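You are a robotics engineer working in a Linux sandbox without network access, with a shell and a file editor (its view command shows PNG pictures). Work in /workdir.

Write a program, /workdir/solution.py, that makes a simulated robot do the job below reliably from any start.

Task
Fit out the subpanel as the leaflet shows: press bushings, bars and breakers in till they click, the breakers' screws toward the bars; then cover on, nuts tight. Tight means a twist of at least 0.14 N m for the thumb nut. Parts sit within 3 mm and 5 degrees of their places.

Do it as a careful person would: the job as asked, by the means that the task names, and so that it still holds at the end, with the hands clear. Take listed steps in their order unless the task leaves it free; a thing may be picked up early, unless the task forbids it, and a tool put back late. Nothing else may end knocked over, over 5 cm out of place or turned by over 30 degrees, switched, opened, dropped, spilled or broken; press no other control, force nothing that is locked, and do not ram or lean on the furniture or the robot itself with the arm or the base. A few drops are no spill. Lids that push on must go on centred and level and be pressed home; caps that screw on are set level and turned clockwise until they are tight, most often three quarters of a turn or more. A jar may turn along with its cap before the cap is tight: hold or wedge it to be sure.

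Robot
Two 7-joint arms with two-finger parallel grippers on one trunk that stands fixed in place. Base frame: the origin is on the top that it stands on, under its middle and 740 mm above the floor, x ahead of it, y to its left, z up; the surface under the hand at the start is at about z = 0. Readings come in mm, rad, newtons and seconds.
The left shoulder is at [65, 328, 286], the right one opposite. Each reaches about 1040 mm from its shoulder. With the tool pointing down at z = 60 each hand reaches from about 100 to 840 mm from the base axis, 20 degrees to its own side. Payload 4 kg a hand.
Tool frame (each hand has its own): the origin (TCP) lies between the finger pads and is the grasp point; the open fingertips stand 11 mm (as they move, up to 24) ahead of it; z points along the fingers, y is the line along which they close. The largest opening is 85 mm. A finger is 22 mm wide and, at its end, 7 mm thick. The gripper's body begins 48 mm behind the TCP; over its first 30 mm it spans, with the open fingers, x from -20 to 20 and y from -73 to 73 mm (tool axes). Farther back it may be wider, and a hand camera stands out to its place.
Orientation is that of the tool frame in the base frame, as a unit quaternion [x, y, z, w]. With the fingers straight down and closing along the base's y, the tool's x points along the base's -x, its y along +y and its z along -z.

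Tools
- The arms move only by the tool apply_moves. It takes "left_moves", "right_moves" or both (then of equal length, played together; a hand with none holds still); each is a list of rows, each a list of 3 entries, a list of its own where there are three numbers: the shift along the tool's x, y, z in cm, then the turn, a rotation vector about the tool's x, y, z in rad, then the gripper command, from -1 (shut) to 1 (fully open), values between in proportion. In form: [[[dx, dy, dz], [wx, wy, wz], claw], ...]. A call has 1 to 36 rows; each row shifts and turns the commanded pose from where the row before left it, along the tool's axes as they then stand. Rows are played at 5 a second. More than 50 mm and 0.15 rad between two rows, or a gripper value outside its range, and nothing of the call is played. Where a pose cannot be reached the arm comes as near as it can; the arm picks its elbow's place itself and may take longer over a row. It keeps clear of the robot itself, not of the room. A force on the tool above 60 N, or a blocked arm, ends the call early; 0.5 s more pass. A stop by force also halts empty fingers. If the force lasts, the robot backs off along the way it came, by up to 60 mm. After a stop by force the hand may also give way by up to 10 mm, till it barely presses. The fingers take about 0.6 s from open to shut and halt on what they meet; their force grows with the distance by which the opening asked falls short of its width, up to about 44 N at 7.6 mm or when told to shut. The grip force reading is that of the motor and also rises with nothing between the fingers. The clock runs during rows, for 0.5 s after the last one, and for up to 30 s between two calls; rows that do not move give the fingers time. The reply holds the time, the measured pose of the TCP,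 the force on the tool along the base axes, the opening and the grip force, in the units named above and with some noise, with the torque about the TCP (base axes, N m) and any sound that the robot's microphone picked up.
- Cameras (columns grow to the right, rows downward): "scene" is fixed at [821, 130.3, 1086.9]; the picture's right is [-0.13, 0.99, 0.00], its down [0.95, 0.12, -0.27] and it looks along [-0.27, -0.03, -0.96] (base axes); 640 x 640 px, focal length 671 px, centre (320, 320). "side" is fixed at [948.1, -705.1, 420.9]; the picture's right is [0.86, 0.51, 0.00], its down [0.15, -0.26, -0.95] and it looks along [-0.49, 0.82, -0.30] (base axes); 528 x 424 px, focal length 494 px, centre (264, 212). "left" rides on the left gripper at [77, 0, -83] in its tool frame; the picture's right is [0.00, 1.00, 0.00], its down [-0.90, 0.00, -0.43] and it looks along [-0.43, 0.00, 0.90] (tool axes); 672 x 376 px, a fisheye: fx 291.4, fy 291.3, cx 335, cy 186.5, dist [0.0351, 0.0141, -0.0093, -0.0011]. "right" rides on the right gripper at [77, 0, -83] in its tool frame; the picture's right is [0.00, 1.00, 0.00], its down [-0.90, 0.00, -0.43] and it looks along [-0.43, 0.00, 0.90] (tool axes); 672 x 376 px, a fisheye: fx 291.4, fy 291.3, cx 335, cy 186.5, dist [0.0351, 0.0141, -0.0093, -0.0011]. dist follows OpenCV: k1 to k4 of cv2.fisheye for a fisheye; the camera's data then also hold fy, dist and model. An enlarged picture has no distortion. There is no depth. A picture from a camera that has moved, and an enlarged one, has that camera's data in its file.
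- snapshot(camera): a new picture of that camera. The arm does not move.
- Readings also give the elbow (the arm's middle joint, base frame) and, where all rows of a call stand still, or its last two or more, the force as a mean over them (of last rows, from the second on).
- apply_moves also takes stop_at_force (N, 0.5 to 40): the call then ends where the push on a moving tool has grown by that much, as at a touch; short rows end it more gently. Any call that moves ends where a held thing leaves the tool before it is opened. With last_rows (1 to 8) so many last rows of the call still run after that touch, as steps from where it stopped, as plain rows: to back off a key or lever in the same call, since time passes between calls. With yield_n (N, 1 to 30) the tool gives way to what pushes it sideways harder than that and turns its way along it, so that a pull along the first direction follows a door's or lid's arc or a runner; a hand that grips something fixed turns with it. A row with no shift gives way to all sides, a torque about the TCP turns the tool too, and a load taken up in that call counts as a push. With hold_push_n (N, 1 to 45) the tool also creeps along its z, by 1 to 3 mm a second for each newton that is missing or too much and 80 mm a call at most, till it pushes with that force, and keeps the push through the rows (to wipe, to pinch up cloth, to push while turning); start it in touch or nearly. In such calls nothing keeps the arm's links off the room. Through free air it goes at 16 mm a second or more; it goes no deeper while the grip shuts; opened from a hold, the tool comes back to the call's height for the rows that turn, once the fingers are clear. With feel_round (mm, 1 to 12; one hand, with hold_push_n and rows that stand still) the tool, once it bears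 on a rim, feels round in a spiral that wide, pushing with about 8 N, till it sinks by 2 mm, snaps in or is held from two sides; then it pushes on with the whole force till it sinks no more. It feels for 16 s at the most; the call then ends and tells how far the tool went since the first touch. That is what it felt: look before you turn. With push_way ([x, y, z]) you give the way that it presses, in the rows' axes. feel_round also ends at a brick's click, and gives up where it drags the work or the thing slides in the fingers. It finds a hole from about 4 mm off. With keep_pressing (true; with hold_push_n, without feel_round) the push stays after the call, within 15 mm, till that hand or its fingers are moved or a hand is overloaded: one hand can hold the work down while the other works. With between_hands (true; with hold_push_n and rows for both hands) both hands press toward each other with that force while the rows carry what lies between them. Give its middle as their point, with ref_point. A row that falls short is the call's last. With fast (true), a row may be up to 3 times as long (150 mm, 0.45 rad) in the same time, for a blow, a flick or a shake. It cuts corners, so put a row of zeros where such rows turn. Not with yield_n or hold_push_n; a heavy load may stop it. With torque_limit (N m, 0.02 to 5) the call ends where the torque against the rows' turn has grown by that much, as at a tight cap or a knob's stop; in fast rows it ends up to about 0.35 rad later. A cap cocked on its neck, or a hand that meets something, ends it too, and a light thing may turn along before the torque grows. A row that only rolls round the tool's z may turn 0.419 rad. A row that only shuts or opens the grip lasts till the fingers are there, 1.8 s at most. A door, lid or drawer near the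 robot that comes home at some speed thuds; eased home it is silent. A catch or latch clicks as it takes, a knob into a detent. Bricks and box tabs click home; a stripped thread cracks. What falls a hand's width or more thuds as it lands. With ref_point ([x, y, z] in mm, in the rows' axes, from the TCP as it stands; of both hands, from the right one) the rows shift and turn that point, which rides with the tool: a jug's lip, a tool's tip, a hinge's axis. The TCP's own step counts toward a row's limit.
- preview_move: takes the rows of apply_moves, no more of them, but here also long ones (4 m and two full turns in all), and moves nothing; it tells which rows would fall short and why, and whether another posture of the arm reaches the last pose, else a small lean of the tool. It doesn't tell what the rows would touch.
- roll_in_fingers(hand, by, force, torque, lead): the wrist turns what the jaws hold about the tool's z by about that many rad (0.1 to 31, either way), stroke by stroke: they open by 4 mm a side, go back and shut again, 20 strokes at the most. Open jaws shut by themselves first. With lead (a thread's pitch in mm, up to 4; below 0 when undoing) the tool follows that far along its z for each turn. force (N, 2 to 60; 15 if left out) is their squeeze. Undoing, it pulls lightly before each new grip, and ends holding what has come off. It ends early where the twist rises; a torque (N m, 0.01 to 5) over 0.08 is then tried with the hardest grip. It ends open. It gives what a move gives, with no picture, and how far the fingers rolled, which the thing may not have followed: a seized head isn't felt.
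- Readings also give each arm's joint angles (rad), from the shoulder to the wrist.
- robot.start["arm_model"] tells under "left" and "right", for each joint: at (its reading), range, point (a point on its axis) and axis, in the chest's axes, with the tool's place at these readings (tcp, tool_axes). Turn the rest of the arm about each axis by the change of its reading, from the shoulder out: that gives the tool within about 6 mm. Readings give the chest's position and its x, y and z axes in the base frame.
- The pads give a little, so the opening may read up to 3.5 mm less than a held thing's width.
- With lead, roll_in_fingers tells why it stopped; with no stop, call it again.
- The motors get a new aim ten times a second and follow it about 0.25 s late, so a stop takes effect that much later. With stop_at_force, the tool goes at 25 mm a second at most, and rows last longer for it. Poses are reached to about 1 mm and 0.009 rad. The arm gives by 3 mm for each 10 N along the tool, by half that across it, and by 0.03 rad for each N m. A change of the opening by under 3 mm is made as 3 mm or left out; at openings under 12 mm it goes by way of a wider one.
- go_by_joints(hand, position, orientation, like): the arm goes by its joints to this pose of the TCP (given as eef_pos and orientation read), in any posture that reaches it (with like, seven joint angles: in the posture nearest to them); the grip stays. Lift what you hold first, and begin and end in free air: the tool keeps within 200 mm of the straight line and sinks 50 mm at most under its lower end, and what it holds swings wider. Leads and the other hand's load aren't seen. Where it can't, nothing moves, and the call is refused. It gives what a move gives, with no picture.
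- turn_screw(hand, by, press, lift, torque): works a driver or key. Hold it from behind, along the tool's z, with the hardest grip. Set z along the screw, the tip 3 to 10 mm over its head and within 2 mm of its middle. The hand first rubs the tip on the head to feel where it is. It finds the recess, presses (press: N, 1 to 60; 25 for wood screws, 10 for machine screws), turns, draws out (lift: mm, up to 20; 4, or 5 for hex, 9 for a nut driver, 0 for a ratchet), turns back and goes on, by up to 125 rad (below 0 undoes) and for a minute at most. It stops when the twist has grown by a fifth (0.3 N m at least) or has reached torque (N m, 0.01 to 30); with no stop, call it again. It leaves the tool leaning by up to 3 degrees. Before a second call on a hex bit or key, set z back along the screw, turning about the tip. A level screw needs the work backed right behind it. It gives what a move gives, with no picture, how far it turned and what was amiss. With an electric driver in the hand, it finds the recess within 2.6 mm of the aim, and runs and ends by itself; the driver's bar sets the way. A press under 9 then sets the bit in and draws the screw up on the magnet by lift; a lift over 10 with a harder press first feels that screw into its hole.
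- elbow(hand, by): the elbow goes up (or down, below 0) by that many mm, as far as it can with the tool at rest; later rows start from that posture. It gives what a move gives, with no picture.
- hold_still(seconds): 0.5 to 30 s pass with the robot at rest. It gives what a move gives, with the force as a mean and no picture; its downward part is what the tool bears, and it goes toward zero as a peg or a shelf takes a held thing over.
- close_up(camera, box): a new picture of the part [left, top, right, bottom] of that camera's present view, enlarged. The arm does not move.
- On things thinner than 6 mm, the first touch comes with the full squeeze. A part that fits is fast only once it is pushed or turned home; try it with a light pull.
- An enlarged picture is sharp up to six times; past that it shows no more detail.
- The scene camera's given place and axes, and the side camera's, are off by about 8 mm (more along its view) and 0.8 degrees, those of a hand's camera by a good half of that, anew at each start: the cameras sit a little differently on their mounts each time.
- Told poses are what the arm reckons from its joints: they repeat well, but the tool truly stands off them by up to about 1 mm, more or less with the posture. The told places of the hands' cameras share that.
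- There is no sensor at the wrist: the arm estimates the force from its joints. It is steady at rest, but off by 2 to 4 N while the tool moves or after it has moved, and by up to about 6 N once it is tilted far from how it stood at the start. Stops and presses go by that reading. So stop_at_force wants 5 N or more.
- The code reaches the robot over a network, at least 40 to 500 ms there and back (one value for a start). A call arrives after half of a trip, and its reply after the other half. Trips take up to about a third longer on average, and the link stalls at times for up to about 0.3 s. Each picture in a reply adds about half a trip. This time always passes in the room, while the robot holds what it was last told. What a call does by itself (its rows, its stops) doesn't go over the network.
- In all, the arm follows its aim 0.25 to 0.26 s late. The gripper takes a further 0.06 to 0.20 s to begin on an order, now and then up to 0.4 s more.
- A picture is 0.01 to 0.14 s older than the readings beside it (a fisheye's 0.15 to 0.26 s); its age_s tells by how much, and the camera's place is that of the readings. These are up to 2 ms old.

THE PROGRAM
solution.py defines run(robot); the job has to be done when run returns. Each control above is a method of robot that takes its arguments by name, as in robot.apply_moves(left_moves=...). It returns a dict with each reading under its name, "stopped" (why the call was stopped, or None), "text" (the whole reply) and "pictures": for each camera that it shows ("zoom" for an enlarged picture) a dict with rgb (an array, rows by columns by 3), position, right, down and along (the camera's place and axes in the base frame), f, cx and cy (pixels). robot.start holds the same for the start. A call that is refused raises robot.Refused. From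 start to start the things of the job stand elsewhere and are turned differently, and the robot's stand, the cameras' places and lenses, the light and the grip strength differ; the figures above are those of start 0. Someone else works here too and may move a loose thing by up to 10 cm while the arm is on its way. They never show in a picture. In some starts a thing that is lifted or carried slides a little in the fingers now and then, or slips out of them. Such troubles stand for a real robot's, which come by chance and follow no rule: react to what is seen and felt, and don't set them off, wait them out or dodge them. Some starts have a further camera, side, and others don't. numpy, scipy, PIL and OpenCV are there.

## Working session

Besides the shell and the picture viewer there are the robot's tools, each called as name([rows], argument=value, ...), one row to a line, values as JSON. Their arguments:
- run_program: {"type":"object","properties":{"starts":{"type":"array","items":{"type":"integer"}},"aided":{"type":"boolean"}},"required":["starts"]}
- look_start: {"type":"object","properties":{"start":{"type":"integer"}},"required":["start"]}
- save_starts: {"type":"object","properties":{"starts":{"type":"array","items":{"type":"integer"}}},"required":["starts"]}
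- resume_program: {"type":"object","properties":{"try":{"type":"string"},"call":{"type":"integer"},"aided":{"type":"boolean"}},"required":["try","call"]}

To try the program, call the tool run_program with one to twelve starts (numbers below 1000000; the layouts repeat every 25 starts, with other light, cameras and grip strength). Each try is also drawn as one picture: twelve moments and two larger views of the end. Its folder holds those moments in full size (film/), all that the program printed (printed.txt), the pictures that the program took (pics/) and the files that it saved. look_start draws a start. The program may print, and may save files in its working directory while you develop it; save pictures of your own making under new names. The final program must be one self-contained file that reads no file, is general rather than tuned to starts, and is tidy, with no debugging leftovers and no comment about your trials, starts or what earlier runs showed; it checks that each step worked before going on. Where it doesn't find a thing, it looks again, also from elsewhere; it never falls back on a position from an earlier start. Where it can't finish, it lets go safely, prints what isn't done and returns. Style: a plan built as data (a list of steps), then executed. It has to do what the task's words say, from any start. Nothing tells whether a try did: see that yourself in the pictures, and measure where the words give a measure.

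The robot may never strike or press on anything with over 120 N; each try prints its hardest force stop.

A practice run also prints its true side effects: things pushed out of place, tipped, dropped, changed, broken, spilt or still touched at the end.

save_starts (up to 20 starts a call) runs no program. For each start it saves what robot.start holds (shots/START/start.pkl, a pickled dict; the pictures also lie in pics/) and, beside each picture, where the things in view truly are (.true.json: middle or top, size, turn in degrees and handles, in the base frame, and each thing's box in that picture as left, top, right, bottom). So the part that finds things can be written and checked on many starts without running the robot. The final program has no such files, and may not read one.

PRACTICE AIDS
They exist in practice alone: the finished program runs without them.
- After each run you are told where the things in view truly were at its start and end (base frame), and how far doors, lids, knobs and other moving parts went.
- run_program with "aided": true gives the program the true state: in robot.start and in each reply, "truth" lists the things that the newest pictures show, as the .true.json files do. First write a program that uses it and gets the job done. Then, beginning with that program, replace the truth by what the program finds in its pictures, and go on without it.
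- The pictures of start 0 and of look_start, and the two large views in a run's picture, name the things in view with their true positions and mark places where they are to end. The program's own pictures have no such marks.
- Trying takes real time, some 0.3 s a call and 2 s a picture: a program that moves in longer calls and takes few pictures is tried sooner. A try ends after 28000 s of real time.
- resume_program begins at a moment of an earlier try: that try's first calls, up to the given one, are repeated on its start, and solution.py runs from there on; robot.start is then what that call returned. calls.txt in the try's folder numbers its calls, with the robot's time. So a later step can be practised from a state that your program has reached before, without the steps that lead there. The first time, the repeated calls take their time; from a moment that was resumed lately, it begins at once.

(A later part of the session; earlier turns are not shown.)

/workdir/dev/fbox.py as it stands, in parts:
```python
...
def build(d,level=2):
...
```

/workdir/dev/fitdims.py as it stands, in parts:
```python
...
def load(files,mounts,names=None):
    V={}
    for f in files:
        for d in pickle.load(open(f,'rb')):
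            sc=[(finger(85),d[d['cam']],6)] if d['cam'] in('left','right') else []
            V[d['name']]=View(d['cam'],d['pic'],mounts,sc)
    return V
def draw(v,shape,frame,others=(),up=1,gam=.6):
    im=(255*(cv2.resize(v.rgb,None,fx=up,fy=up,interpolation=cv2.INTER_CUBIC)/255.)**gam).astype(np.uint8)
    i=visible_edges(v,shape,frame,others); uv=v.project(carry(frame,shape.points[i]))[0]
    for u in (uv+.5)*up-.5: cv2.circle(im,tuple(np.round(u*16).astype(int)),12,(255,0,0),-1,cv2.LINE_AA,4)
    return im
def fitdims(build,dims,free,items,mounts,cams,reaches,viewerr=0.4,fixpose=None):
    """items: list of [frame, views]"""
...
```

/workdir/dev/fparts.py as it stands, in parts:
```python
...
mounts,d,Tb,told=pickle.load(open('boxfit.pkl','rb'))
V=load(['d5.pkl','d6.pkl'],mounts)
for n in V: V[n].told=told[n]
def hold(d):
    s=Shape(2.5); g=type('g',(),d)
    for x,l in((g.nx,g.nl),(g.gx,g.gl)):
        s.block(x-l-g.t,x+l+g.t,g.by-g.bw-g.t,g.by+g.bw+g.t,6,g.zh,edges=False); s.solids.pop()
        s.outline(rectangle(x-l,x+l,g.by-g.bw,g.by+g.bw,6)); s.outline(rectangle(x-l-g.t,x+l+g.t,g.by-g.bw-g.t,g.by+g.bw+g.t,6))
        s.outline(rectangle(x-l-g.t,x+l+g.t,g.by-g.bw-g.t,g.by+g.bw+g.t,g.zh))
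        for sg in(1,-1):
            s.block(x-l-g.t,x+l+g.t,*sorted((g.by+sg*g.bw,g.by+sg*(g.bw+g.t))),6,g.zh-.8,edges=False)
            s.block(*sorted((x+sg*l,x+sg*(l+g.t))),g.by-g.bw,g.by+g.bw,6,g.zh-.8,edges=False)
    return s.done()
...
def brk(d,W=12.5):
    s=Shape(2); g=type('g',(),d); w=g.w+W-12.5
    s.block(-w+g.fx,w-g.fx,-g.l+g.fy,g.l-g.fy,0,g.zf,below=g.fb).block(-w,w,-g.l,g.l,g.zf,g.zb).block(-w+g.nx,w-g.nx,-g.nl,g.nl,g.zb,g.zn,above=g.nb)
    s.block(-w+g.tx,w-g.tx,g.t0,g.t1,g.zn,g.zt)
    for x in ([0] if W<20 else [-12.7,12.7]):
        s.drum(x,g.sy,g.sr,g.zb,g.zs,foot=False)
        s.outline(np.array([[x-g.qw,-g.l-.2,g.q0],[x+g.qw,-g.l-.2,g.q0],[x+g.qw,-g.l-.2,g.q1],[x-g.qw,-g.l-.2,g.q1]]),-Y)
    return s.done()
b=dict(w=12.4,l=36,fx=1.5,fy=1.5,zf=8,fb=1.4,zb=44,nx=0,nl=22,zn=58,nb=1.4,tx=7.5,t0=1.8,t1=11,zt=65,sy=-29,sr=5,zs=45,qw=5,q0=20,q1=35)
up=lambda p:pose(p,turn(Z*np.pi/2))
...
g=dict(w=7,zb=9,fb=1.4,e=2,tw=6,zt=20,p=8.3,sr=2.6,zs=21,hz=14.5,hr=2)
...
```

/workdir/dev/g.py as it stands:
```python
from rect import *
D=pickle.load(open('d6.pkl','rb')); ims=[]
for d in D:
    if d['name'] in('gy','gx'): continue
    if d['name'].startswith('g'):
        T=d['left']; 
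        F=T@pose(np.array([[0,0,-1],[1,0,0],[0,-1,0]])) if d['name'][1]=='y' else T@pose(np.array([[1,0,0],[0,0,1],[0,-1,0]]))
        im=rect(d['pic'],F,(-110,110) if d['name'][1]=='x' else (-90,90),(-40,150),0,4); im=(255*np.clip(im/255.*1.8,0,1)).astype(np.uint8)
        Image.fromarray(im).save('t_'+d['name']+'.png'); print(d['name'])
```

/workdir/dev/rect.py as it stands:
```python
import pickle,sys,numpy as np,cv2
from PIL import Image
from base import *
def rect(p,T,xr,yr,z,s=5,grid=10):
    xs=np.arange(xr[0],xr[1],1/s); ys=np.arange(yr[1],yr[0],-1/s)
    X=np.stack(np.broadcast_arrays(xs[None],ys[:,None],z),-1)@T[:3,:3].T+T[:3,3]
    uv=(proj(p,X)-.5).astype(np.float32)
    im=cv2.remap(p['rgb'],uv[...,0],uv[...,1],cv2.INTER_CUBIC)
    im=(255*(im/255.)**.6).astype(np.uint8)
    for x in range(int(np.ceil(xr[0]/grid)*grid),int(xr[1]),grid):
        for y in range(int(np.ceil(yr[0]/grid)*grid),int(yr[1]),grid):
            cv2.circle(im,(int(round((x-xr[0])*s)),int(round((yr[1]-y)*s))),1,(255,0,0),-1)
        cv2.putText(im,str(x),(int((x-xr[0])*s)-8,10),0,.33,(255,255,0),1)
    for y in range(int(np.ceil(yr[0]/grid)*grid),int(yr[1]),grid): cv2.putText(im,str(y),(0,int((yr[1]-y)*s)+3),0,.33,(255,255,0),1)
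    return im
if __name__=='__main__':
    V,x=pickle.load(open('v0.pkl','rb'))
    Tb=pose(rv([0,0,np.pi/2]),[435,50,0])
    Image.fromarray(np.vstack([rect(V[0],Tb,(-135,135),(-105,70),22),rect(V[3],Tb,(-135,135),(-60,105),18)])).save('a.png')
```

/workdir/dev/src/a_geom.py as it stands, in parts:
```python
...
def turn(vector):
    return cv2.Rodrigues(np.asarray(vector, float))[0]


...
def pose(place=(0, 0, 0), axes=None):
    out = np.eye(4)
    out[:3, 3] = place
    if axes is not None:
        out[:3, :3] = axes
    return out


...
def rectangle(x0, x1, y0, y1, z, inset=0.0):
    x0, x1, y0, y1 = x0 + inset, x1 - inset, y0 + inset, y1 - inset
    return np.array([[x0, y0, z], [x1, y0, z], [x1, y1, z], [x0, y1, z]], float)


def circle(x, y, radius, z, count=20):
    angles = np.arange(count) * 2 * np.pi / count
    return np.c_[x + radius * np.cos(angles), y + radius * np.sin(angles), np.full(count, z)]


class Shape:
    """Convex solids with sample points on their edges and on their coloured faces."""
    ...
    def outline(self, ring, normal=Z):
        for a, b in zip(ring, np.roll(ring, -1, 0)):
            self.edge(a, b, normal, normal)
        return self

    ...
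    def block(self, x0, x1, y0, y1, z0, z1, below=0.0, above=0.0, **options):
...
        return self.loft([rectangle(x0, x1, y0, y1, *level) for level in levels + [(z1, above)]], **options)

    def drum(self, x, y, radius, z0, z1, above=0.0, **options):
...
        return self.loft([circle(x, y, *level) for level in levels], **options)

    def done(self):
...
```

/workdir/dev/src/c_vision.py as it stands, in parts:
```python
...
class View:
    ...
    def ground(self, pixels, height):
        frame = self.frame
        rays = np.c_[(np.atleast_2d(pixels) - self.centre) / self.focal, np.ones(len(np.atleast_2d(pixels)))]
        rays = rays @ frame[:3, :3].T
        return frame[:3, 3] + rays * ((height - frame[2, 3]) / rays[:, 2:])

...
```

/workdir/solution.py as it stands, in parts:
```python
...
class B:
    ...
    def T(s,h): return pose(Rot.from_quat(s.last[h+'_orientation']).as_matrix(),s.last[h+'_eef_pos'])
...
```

View /workdir/dev/a.png

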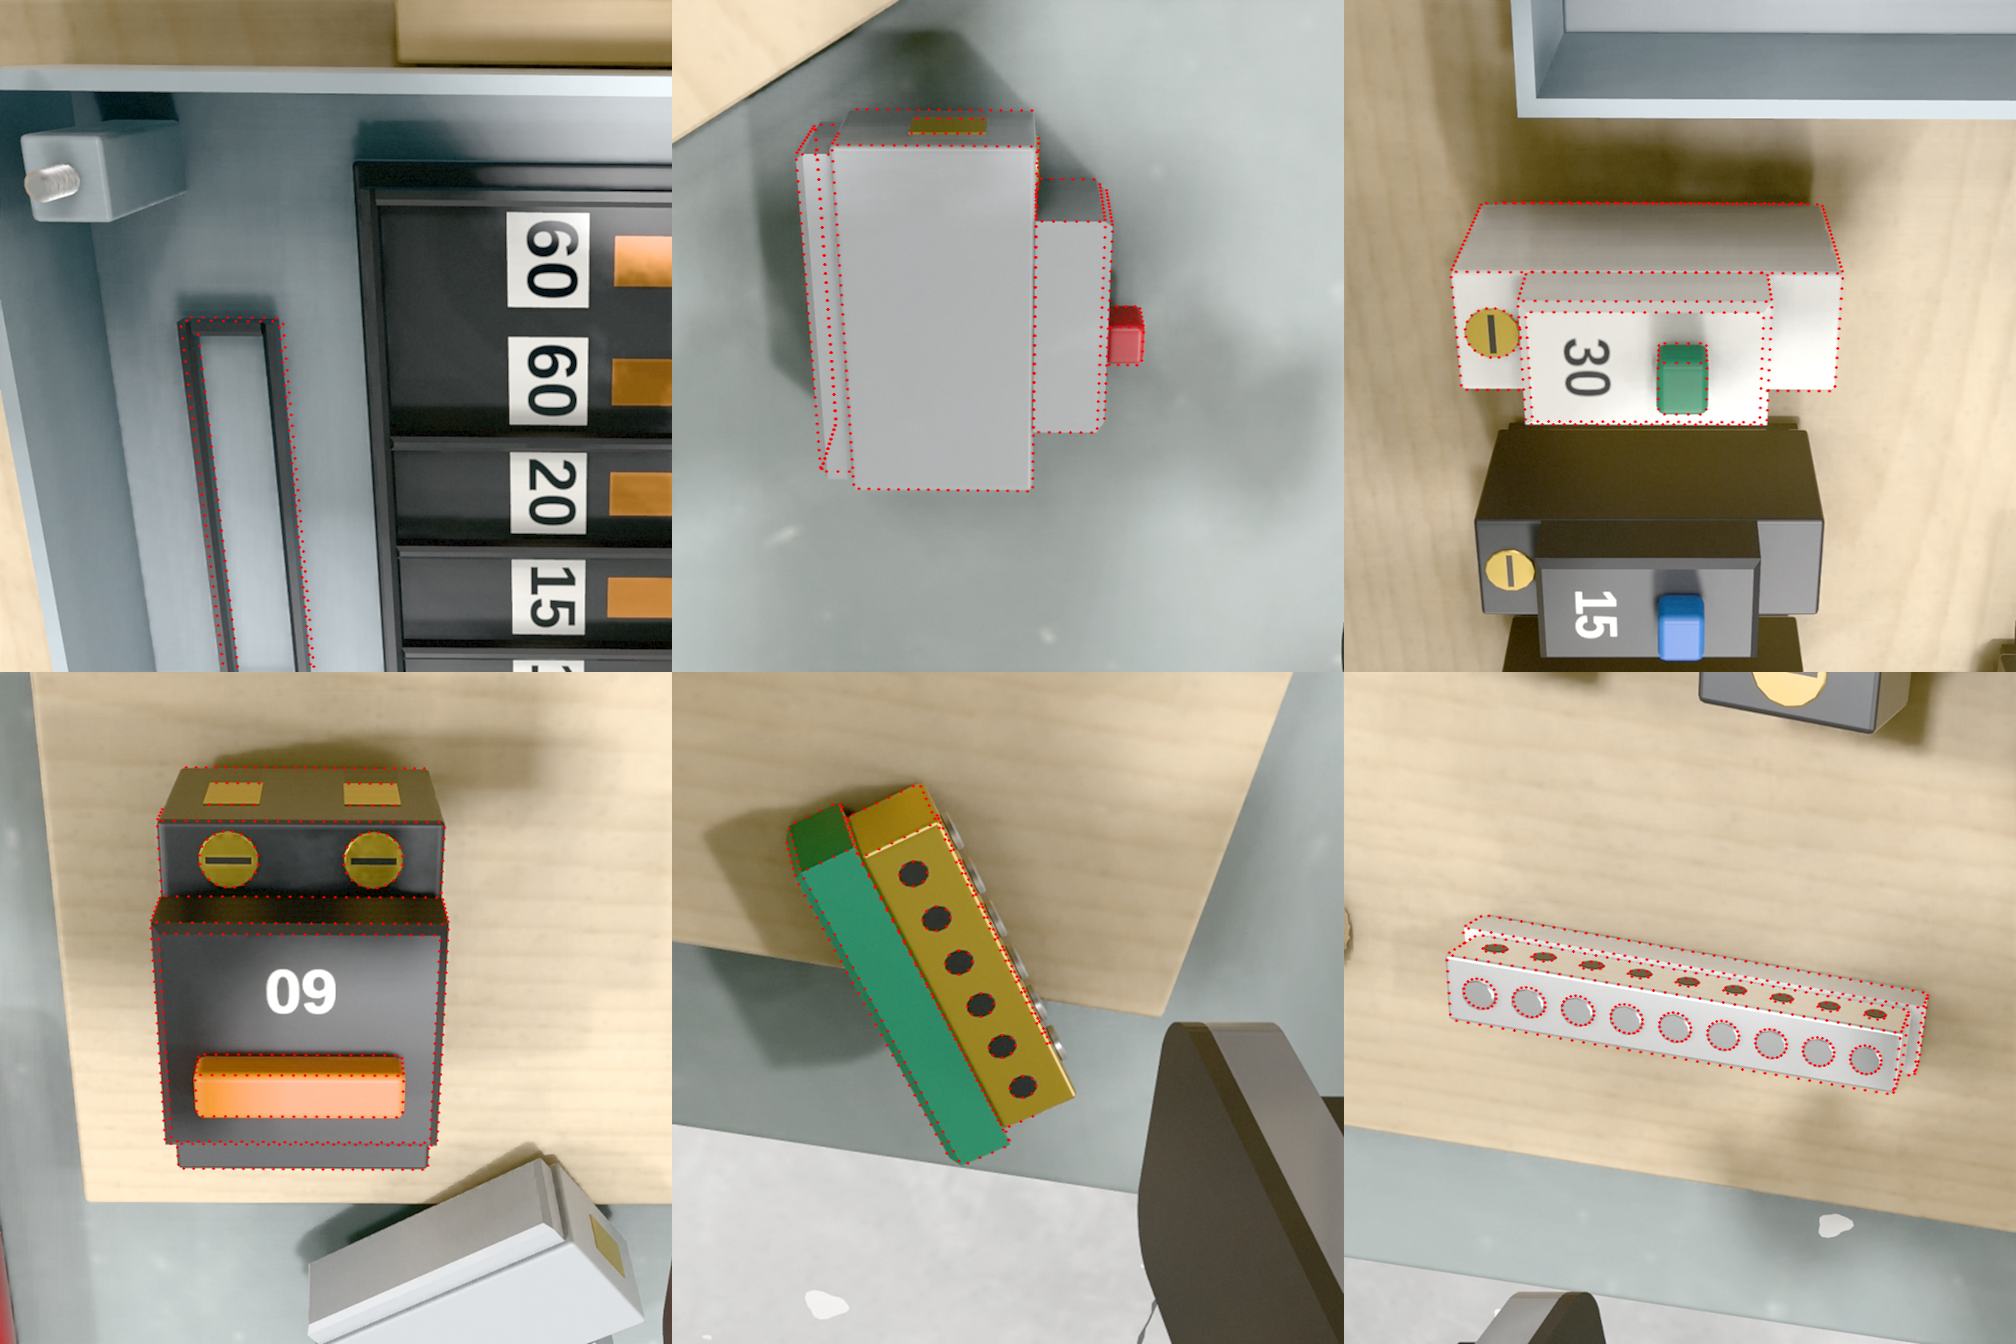

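```bash
cd /workdir/dev; cat > fparts2.py <<'E'
src=open('fparts.py').read()
exec(src[:src.index('def hold')]); exec(src[src.index('def brk'):src.index('b=dict(w=12.4')])
b=dict(w=12.4,l=36,fx=1.2,fy=1.2,zf=7,fb=1.4,zb=44,nx=0,nl=22,zn=58,nb=1.4,tx=7.4,t0=2.4,t1=10.8,zt=65.3,sy=-29,sr=5.2,zs=44.6,qw=5.1,q0=20,q1=34.7)
F=pose([523.2,451,9.96],turn(np.array([-23.95,-86.49,-24.91])*DEG))
items=[[F,[V['lying'],V['lying2']]]]
fitdims(brk,b,[],items,mounts,[],[1,1,.7])
fitdims(brk,b,['fx','fy','zf','fb'],items,mounts,[],[1,.7,.7,.5,.5])
ims=[draw(V['lying2'],brk(b),items[0][0])]
def bush(d):
    s=Shape(2); g=type('g',(),d); s.drum(0,0,g.r0,0,g.z0).drum(0,0,g.r,g.z0,16,above=g.c); s.outline(circle(0,0,g.ri,16)); s.outline(circle(0,0,g.ri-g.ci,16-g.ci)); return s.done()
u=dict(r0=10.5,z0=5,r=14,c=1,ri=8.3,ci=1.3)
items=[[pose([608.5,10,14]),[V['bush']]]]
lev=np.array([.01,.01,1e4,1e9,1e9,1e9])
c=V['bush'].ground([[268,333]],30)[0]; items[0][0]=pose([c[0],c[1],14])
fitdims(bush,u,['r','c','ri','ci','z0'],items,mounts,[],[2,1.5,1,.7,.5],fixpose=lev); ims.append(draw(V['bush'],bush(u),items[0][0]))
def nut(d):
    s=Shape(2); g=type('g',(),d); s.drum(0,0,g.r,0,g.z,above=g.c); s.outline(circle(0,0,g.ri,g.z,12)); return s.done()
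u=dict(r=10.3,z=11,c=.3,ri=3.6)
c=V['nut'].ground([[257,325]],25)[0]; items=[[pose([c[0],c[1],14]),[V['nut']]]]
fitdims(nut,u,['r','ri','c'],items,mounts,[],[2,1.5,1,.7,.5],fixpose=lev); ims.append(draw(V['nut'],nut(u),items[0][0]))
def cov(d):
    s=Shape(4); g=type('g',(),d); s.block(-125,125,-100,100,0,2); s.outline(rectangle(-g.wx,g.wx,g.cy-g.wy,g.cy+g.wy,2))
    for sg in(1,-1):
        s.block(-g.hl,g.hl,sg*g.hy-g.hw,sg*g.hy+g.hw,2,g.hz,above=1.2); s.outline(circle(sg*g.px,sg*g.py,g.pr,2,10))
    return s.done()
u=dict(wx=103,wy=23.5,cy=0,hl=30,hy=55,hw=6,hz=20,px=108,py=82,pr=4)
F=pose([455,-202,26],turn(Z*np.pi))
mounts['scene']=pickle.load(open('m1.pkl','rb'))['scene']
from scipy.optimize import minimize
for nm in('cover0','cover90'):
    items=[[F,[V[nm]]]]
    fitdims(cov,u,[],items,mounts,[],[12,12,8,8,5,5,3,3,2],viewerr=.01)
    fitdims(cov,u,list(u),items,mounts,[],[3,3,2,2,1.5,1,1],viewerr=.01)
    ims.append(draw(V[nm],cov(u),items[0][0])); F=items[0][0]
ims.append(ims[0]*0)
Image.fromarray(np.vstack([np.hstack(ims[:3]),np.hstack(ims[3:])])).save('a.png')
E
python3 fparts2.py
```

```text
{}
rms [0.15 0.15]
[523.06 451.34   8.43] [-23.61 -85.91 -25.17]
per view [0.42 0.42]
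{'fx': 0.46, 'fy': 1.11, 'zf': 6.78, 'fb': 1.79}
rms [0.1  0.09]
[523.   451.45   7.92] [-23.68 -85.88 -25.08]
per view [0.14 0.14]
{'r': 14.0, 'c': -0.0, 'ri': 8.46, 'ci': 1.3, 'z0': 6.18}
rms [0.05]
[607.86  10.94  14.  ] [ 0. -0.  0.]
per view [0.]
{'r': 10.04, 'ri': 3.74, 'c': 0.01}
rms [0.05]
[601.37  79.52  14.  ] [-0.  0.  0.]
per view [0.]
{}
rms [0.36]
[ 452.87 -202.15   26.81] [  -0.81    0.34 -179.62]
per view [0.]
{'wx': 102.18, 'wy': 22.86, 'cy': -0.07, 'hl': 28.77, 'hy': 55.91, 'hw': 6.33, 'hz': 21.03, 'px': 108.17, 'py': 82.01, 'pr': 3.29}
rms [0.14]
[ 452.79 -202.05   26.96] [-8.4000e-01  1.5000e-01 -1.7961e+02]
per view [0.]
{}
rms [0.24]
[ 454.86 -203.92   26.36] [ 1.1000e-01 -5.6000e-01 -1.7963e+02]
per view [0.]
{'wx': 101.83, 'wy': 22.82, 'cy': 0.28, 'hl': 29.05, 'hy': 56.17, 'hw': 6.01, 'hz': 21.08, 'px': 107.98, 'py': 82.04, 'pr': 3.29}
rms [0.13]
[ 454.94 -203.91   26.76] [-1.1000e-01 -7.3000e-01 -1.7961e+02]
per view [0.]
```

View /workdir/dev/a.png

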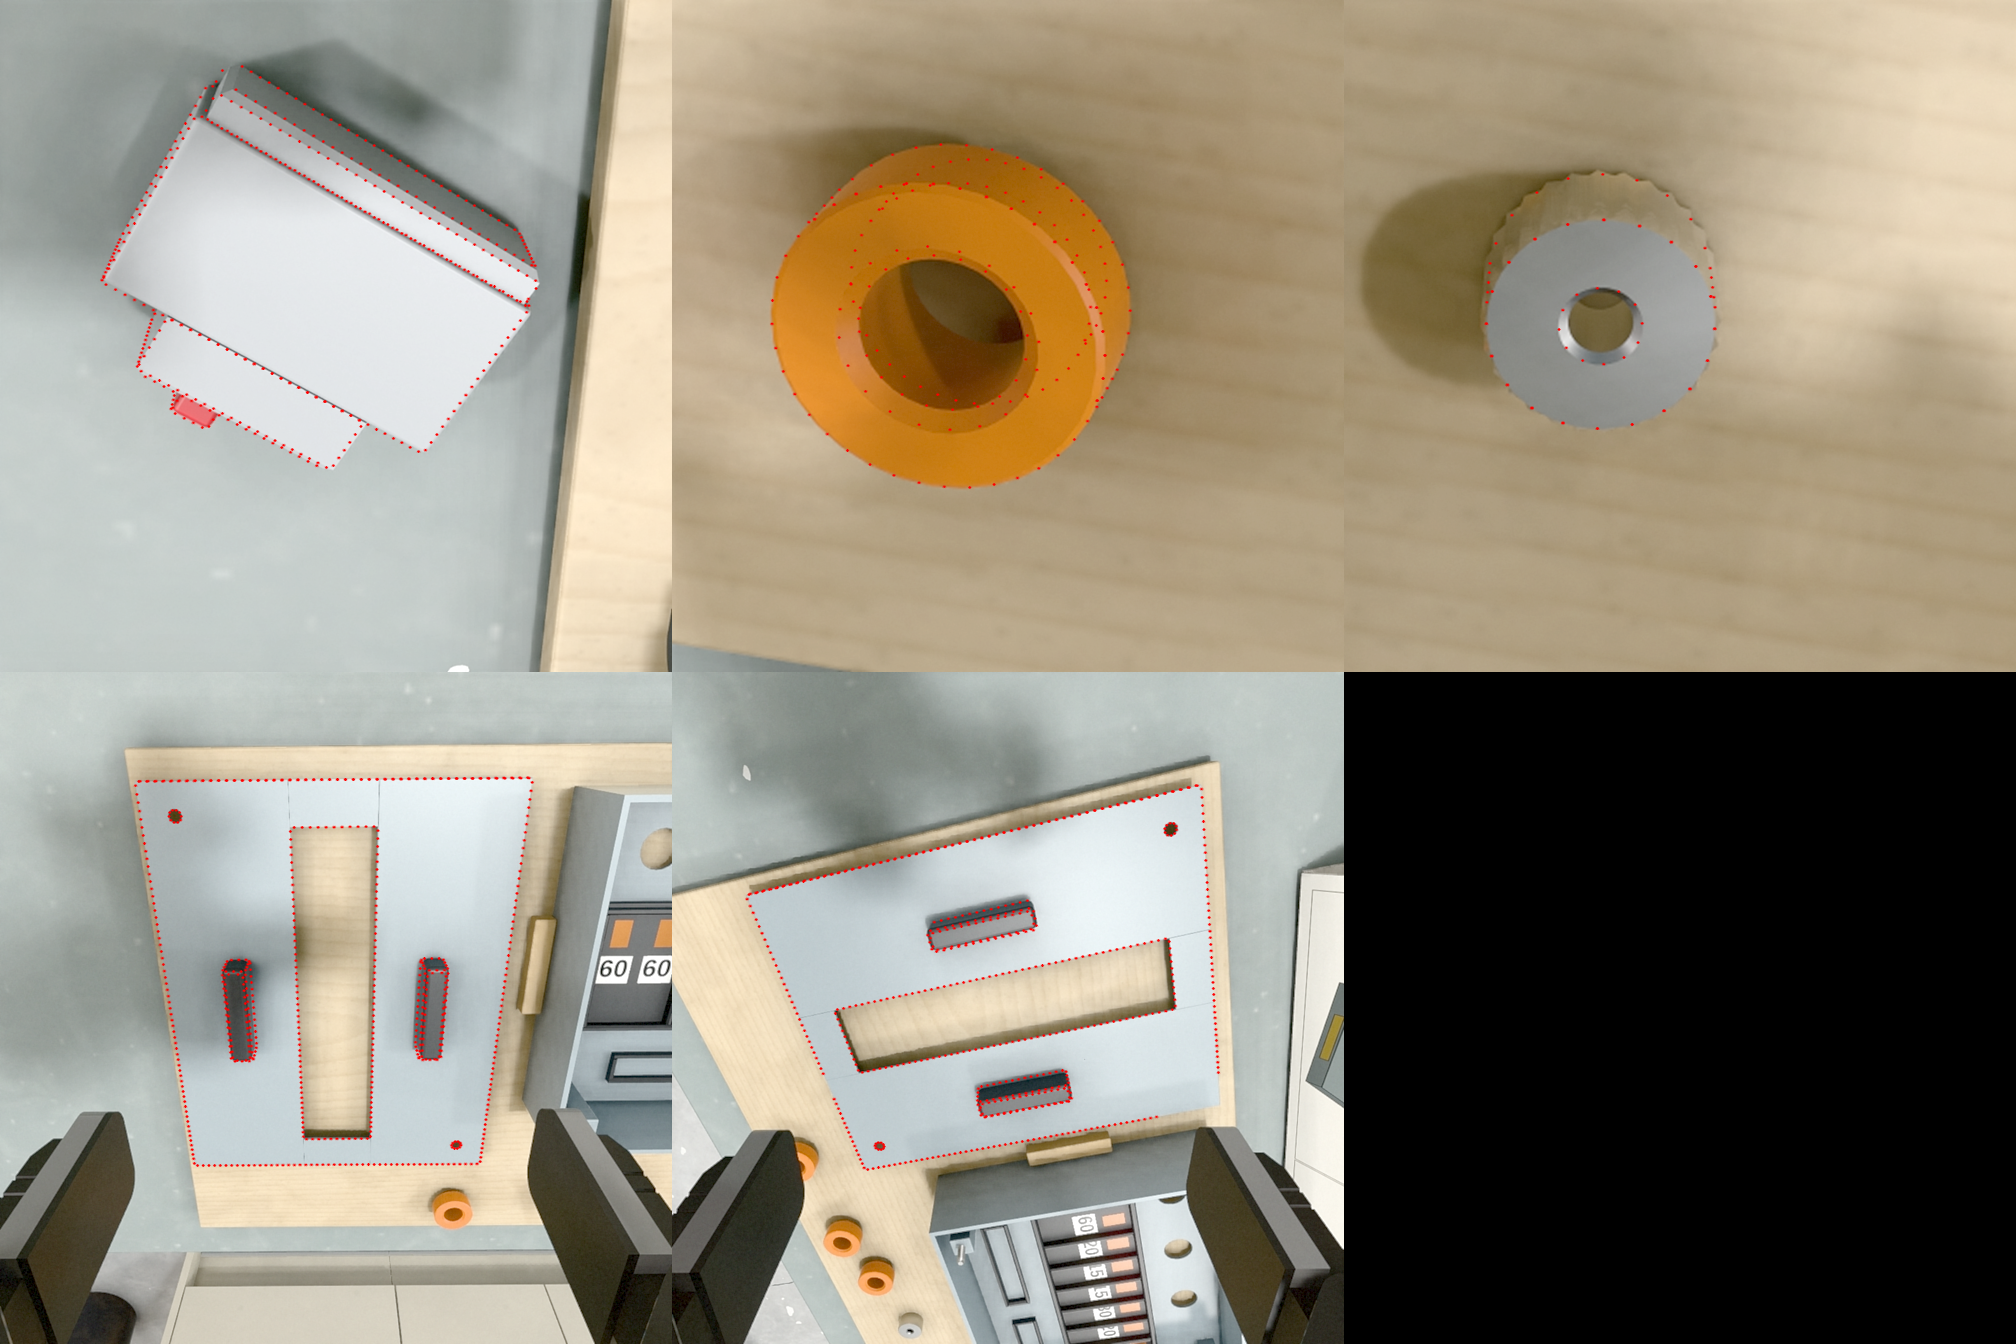

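```bash
cd /workdir
grep -l board shots/*/pics/*.true.json | head -2; python3 - <<'E'
import json,glob,numpy as np
seen=set()
for i in range(25):
    th={}
    for f in glob.glob(f'shots/{i}/pics/*.true.json'):
        for t in json.load(open(f))['things']: th[t['name']]=t
    c=th['subpanel cover']; a=np.radians(c['yaw']-90); R=np.array([[np.cos(a),-np.sin(a)],[np.sin(a),np.cos(a)]])
    o=np.array(c['centre'][:2])-R@[-252,-20]
    s=f"{i} box {o.round()} {round(np.degrees(a))%360}"
    for n in th:
        if not any(k in n for k in('breaker','bar','nut','bush','cover','box')):
            t=th[n]; s+=f" | {n} {(R.T@(np.array(t['centre'][:2])-o)).round()} {round(t['yaw']-np.degrees(a)+180)%360-180}"
            if n not in seen: seen.add(n); print(t)
    print(s)
E
```

```text
{'name': 'leaflet', 'centre': [181.0, -25.0, 133.0], 'size': [420.0, 193.0, 265.0], 'yaw': 88.0, 'tilt': 0, 'foot_top_z': [0.0, 265.0], 'box': [-4, -158, 299, 104]}
0 box [435.  50.] 90 | leaflet [-75. 254.] -2
1 box [414. -11.] 135
2 box [449.  46.] 45 | leaflet [ -2. 247.] -1
3 box [435.  50.] 90
4 box [435.  50.] 90 | leaflet [-26. 258.] 2
5 box [414.  10.] 45 | leaflet [ 78. 251.] 0
6 box [435.  50.] 90
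7 box [435.  50.] 90
8 box [435. -50.] 90
9 box [435.  50.] 90
10 box [435. -50.] 90
11 box [414.  10.] 45 | leaflet [ 49. 259.] -6
12 box [414. -11.] 135 | leaflet [-47. 257.] -1
13 box [414.  10.] 45
14 box [435. 150.] 90 | leaflet [-117.  263.] 1
15 box [414.  10.] 45 | leaflet [-10. 266.] -5
16 box [414.  10.] 45 | leaflet [  8. 254.] 1
17 box [414.  10.] 45
18 box [435. -50.] 90 | leaflet [  6. 243.] 1
19 box [449.  46.] 45 | leaflet [ -3. 253.] -4
20 box [435. -50.] 90
21 box [414.  10.] 45 | leaflet [  0. 244.] 0
22 box [414.  10.] 45
23 box [414.  10.] 45
24 box [435. -50.] 90
```

```bash
cd /workdir; ls; ls dev dev/src runs; cat dev/src/a_geom.py
```

```text
dev
pics
runs
shots
solution.py
start0
dev:
a.png
b.png
base.py
boxfit.pkl
c.png
cal0.py
cal1.py
cat.py
d5.pkl
d6.pkl
fbox.py
fitdims.py
fparts.py
fparts2.py
g.py
kin0.py
m0.png
m1.pkl
m12.png
m18.png
m24.png
m6.png
mont.py
rect.py
show.py
src
t_gxz.png
t_gy10.png
t_gy25.png
t_gy47.png
t_gy85.png
tr.py
v0.pkl

dev/src:
a_geom.py
c_vision.py

runs:
003_start2
004_start0
005_start0
006_start0
"""Fits out the subpanel: bushings, bars, breakers, cover, thumb nuts.

Parts are found by fitting their known shapes to the edges in the pictures.  A part that lies on
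its side is turned upright by passing it from one hand to the other.  Units: mm, rad, N.
"""
from dataclasses import dataclass, field
from functools import lru_cache
from itertools import product

import cv2
import numpy as np
from scipy.spatial.transform import Rotation

X, Y, Z = np.eye(3)
DEG = np.pi / 180


# ---------------------------------------------------------------- geometry

def turn(vector):
    return cv2.Rodrigues(np.asarray(vector, float))[0]


def turn_of(matrix):
    return Rotation.from_matrix(matrix[:3, :3]).as_rotvec()


def pose(place=(0, 0, 0), axes=None):
    out = np.eye(4)
    out[:3, 3] = place
    if axes is not None:
        out[:3, :3] = axes
    return out


def spin(vector):
    return pose(axes=turn(vector))


def inverse(frame):
    return pose(-frame[:3, :3].T @ frame[:3, 3], frame[:3, :3].T)


def carry(frame, points):
    return np.asarray(points, float) @ frame[:3, :3].T + frame[:3, 3]


def shifted(frame, by):
    return pose(by) @ frame


def unit(vectors):
    return vectors / (np.linalg.norm(vectors, axis=-1, keepdims=True) + 1e-12)


def gap(a, b):
    """Distance and angle between two frames."""
    cosine = (np.trace(a[:3, :3].T @ b[:3, :3]) - 1) / 2
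    return np.linalg.norm(a[:3, 3] - b[:3, 3]), np.arccos(np.clip(cosine, -1, 1))


def heading(vector):
    return np.arctan2(vector[1], vector[0])


def rectangle(x0, x1, y0, y1, z, inset=0.0):
    x0, x1, y0, y1 = x0 + inset, x1 - inset, y0 + inset, y1 - inset
    return np.array([[x0, y0, z], [x1, y0, z], [x1, y1, z], [x0, y1, z]], float)


def circle(x, y, radius, z, count=20):
    angles = np.arange(count) * 2 * np.pi / count
    return np.c_[x + radius * np.cos(angles), y + radius * np.sin(angles), np.full(count, z)]


class Shape:
    """Convex solids with sample points on their edges and on their coloured faces."""

    def __init__(self, spacing=2.5):
        self.spacing = spacing
        self.solids, self.boxes, self.corners = [], [], []
        self._edges, self._patches = [], []

    def edge(self, a, b, left, right, smooth=False):
        count = max(1, int(np.linalg.norm(b - a) / self.spacing + 0.37))
        for share in (np.arange(count) + 0.5) / count:
            self._edges.append(np.r_[a + share * (b - a), unit(b - a), left, right, smooth])

    def outline(self, ring, normal=Z):
        for a, b in zip(ring, np.roll(ring, -1, 0)):
            self.edge(a, b, normal, normal)
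        return self

    def patch(self, colour, points, normal):
        self._patches += [(colour, np.r_[point, normal]) for point in np.atleast_2d(points)]
        return self

    def loft(self, rings, edges=True, foot=True):
        """A convex solid through level rings, listed from the bottom up."""
        rings = np.array(rings)
        ahead = np.roll(rings, -1, 1)
        sides = unit(np.cross((ahead - rings)[:-1], rings[1:] - rings[:-1]))
        count = rings.shape[1]
        normals = np.r_[sides.reshape(-1, 3), [-Z, Z]]
        points = np.r_[rings[:-1].reshape(-1, 3), rings[[0, -1], 0]]
        self.solids.append(np.c_[normals, (normals * points).sum(1)])
        self.corners.append(rings.reshape(-1, 3))
        self.boxes.append((rings.min((0, 1)), rings.max((0, 1))))
        if edges:
            faces = np.r_[np.tile(-Z, (1, count, 1)), sides, np.tile(Z, (1, count, 1))]
            for level, k in product(range(len(rings)), range(count)):
                if level or foot:
                    self.edge(rings[level, k], ahead[level, k], faces[level, k], faces[level + 1, k])
                if level and rings[level, k, 2] - rings[level - 1, k, 2] > self.spacing:
                    self.edge(rings[level - 1, k], rings[level, k], sides[level - 1, k - 1],
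                              sides[level - 1, k], count > 4)
        return self

    def block(self, x0, x1, y0, y1, z0, z1, below=0.0, above=0.0, **options):
        levels = [(z0, below)] + [(z0 + below, 0)] * bool(below) + [(z1 - above, 0)] * bool(above)
        return self.loft([rectangle(x0, x1, y0, y1, *level) for level in levels + [(z1, above)]], **options)

    def drum(self, x, y, radius, z0, z1, above=0.0, **options):
        levels = [(radius, z0)] + [(radius, z1 - above)] * bool(above) + [(radius - above, z1)]
        return self.loft([circle(x, y, *level) for level in levels], **options)

    def done(self):
        table = np.array(self._edges).reshape(-1, 13)
        self.points, self.tangents, self.left, self.right = (table[:, k:k + 3] for k in (0, 3, 6, 9))
        self.smooth = table[:, 12] > 0
        self.colours = [colour for colour, _ in self._patches]
        self.patches = np.array([row for _, row in self._patches]).reshape(-1, 6)
        self.corners = np.concatenate(self.corners)
        self.boxes = np.array(self.boxes)
        self.low, self.high = self.corners.min(0), self.corners.max(0)
        self.middle, self.radius = (self.low + self.high) / 2, np.linalg.norm(self.high - self.low) / 2
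        return self

    def hides(self, frame, eye, points, margin=0.0):
        """Which of the points cannot be seen from the eye because this shape stands in the way."""
        back = inverse(frame)
        start, rays = carry(back, points), carry(back, eye) - carry(back, points)
        lengths = np.linalg.norm(rays, axis=1)
        rays /= lengths[:, None]
        hidden = np.zeros(len(start), bool)
        near = np.flatnonzero(np.linalg.norm(np.cross(self.middle - start, rays), axis=1) < self.radius + margin)
        for planes in self.solids if len(near) else ():
            room = planes[:, 3] + margin - 0.15 - start[near] @ planes[:, :3].T
            rate = rays[near] @ planes[:, :3].T + 1e-12
            enter = np.where(rate < 0, room / rate, 0).max(1)
            leave = np.where(rate > 0, room / rate, np.inf).min(1)
            hidden[near] |= (np.maximum(enter, 0) < leave) & (enter < lengths[near])
        return hidden

    def clearance(self, frame, points):
        """Distance of each point from the boxes round the solids; below zero inside."""
        local = carry(inverse(frame), points)[:, None]
        outside = np.maximum(self.boxes[:, 0] - local, local - self.boxes[:, 1])
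        return (np.linalg.norm(np.maximum(outside, 0), axis=2) + np.minimum(outside.max(2), 0)).min(1)
```

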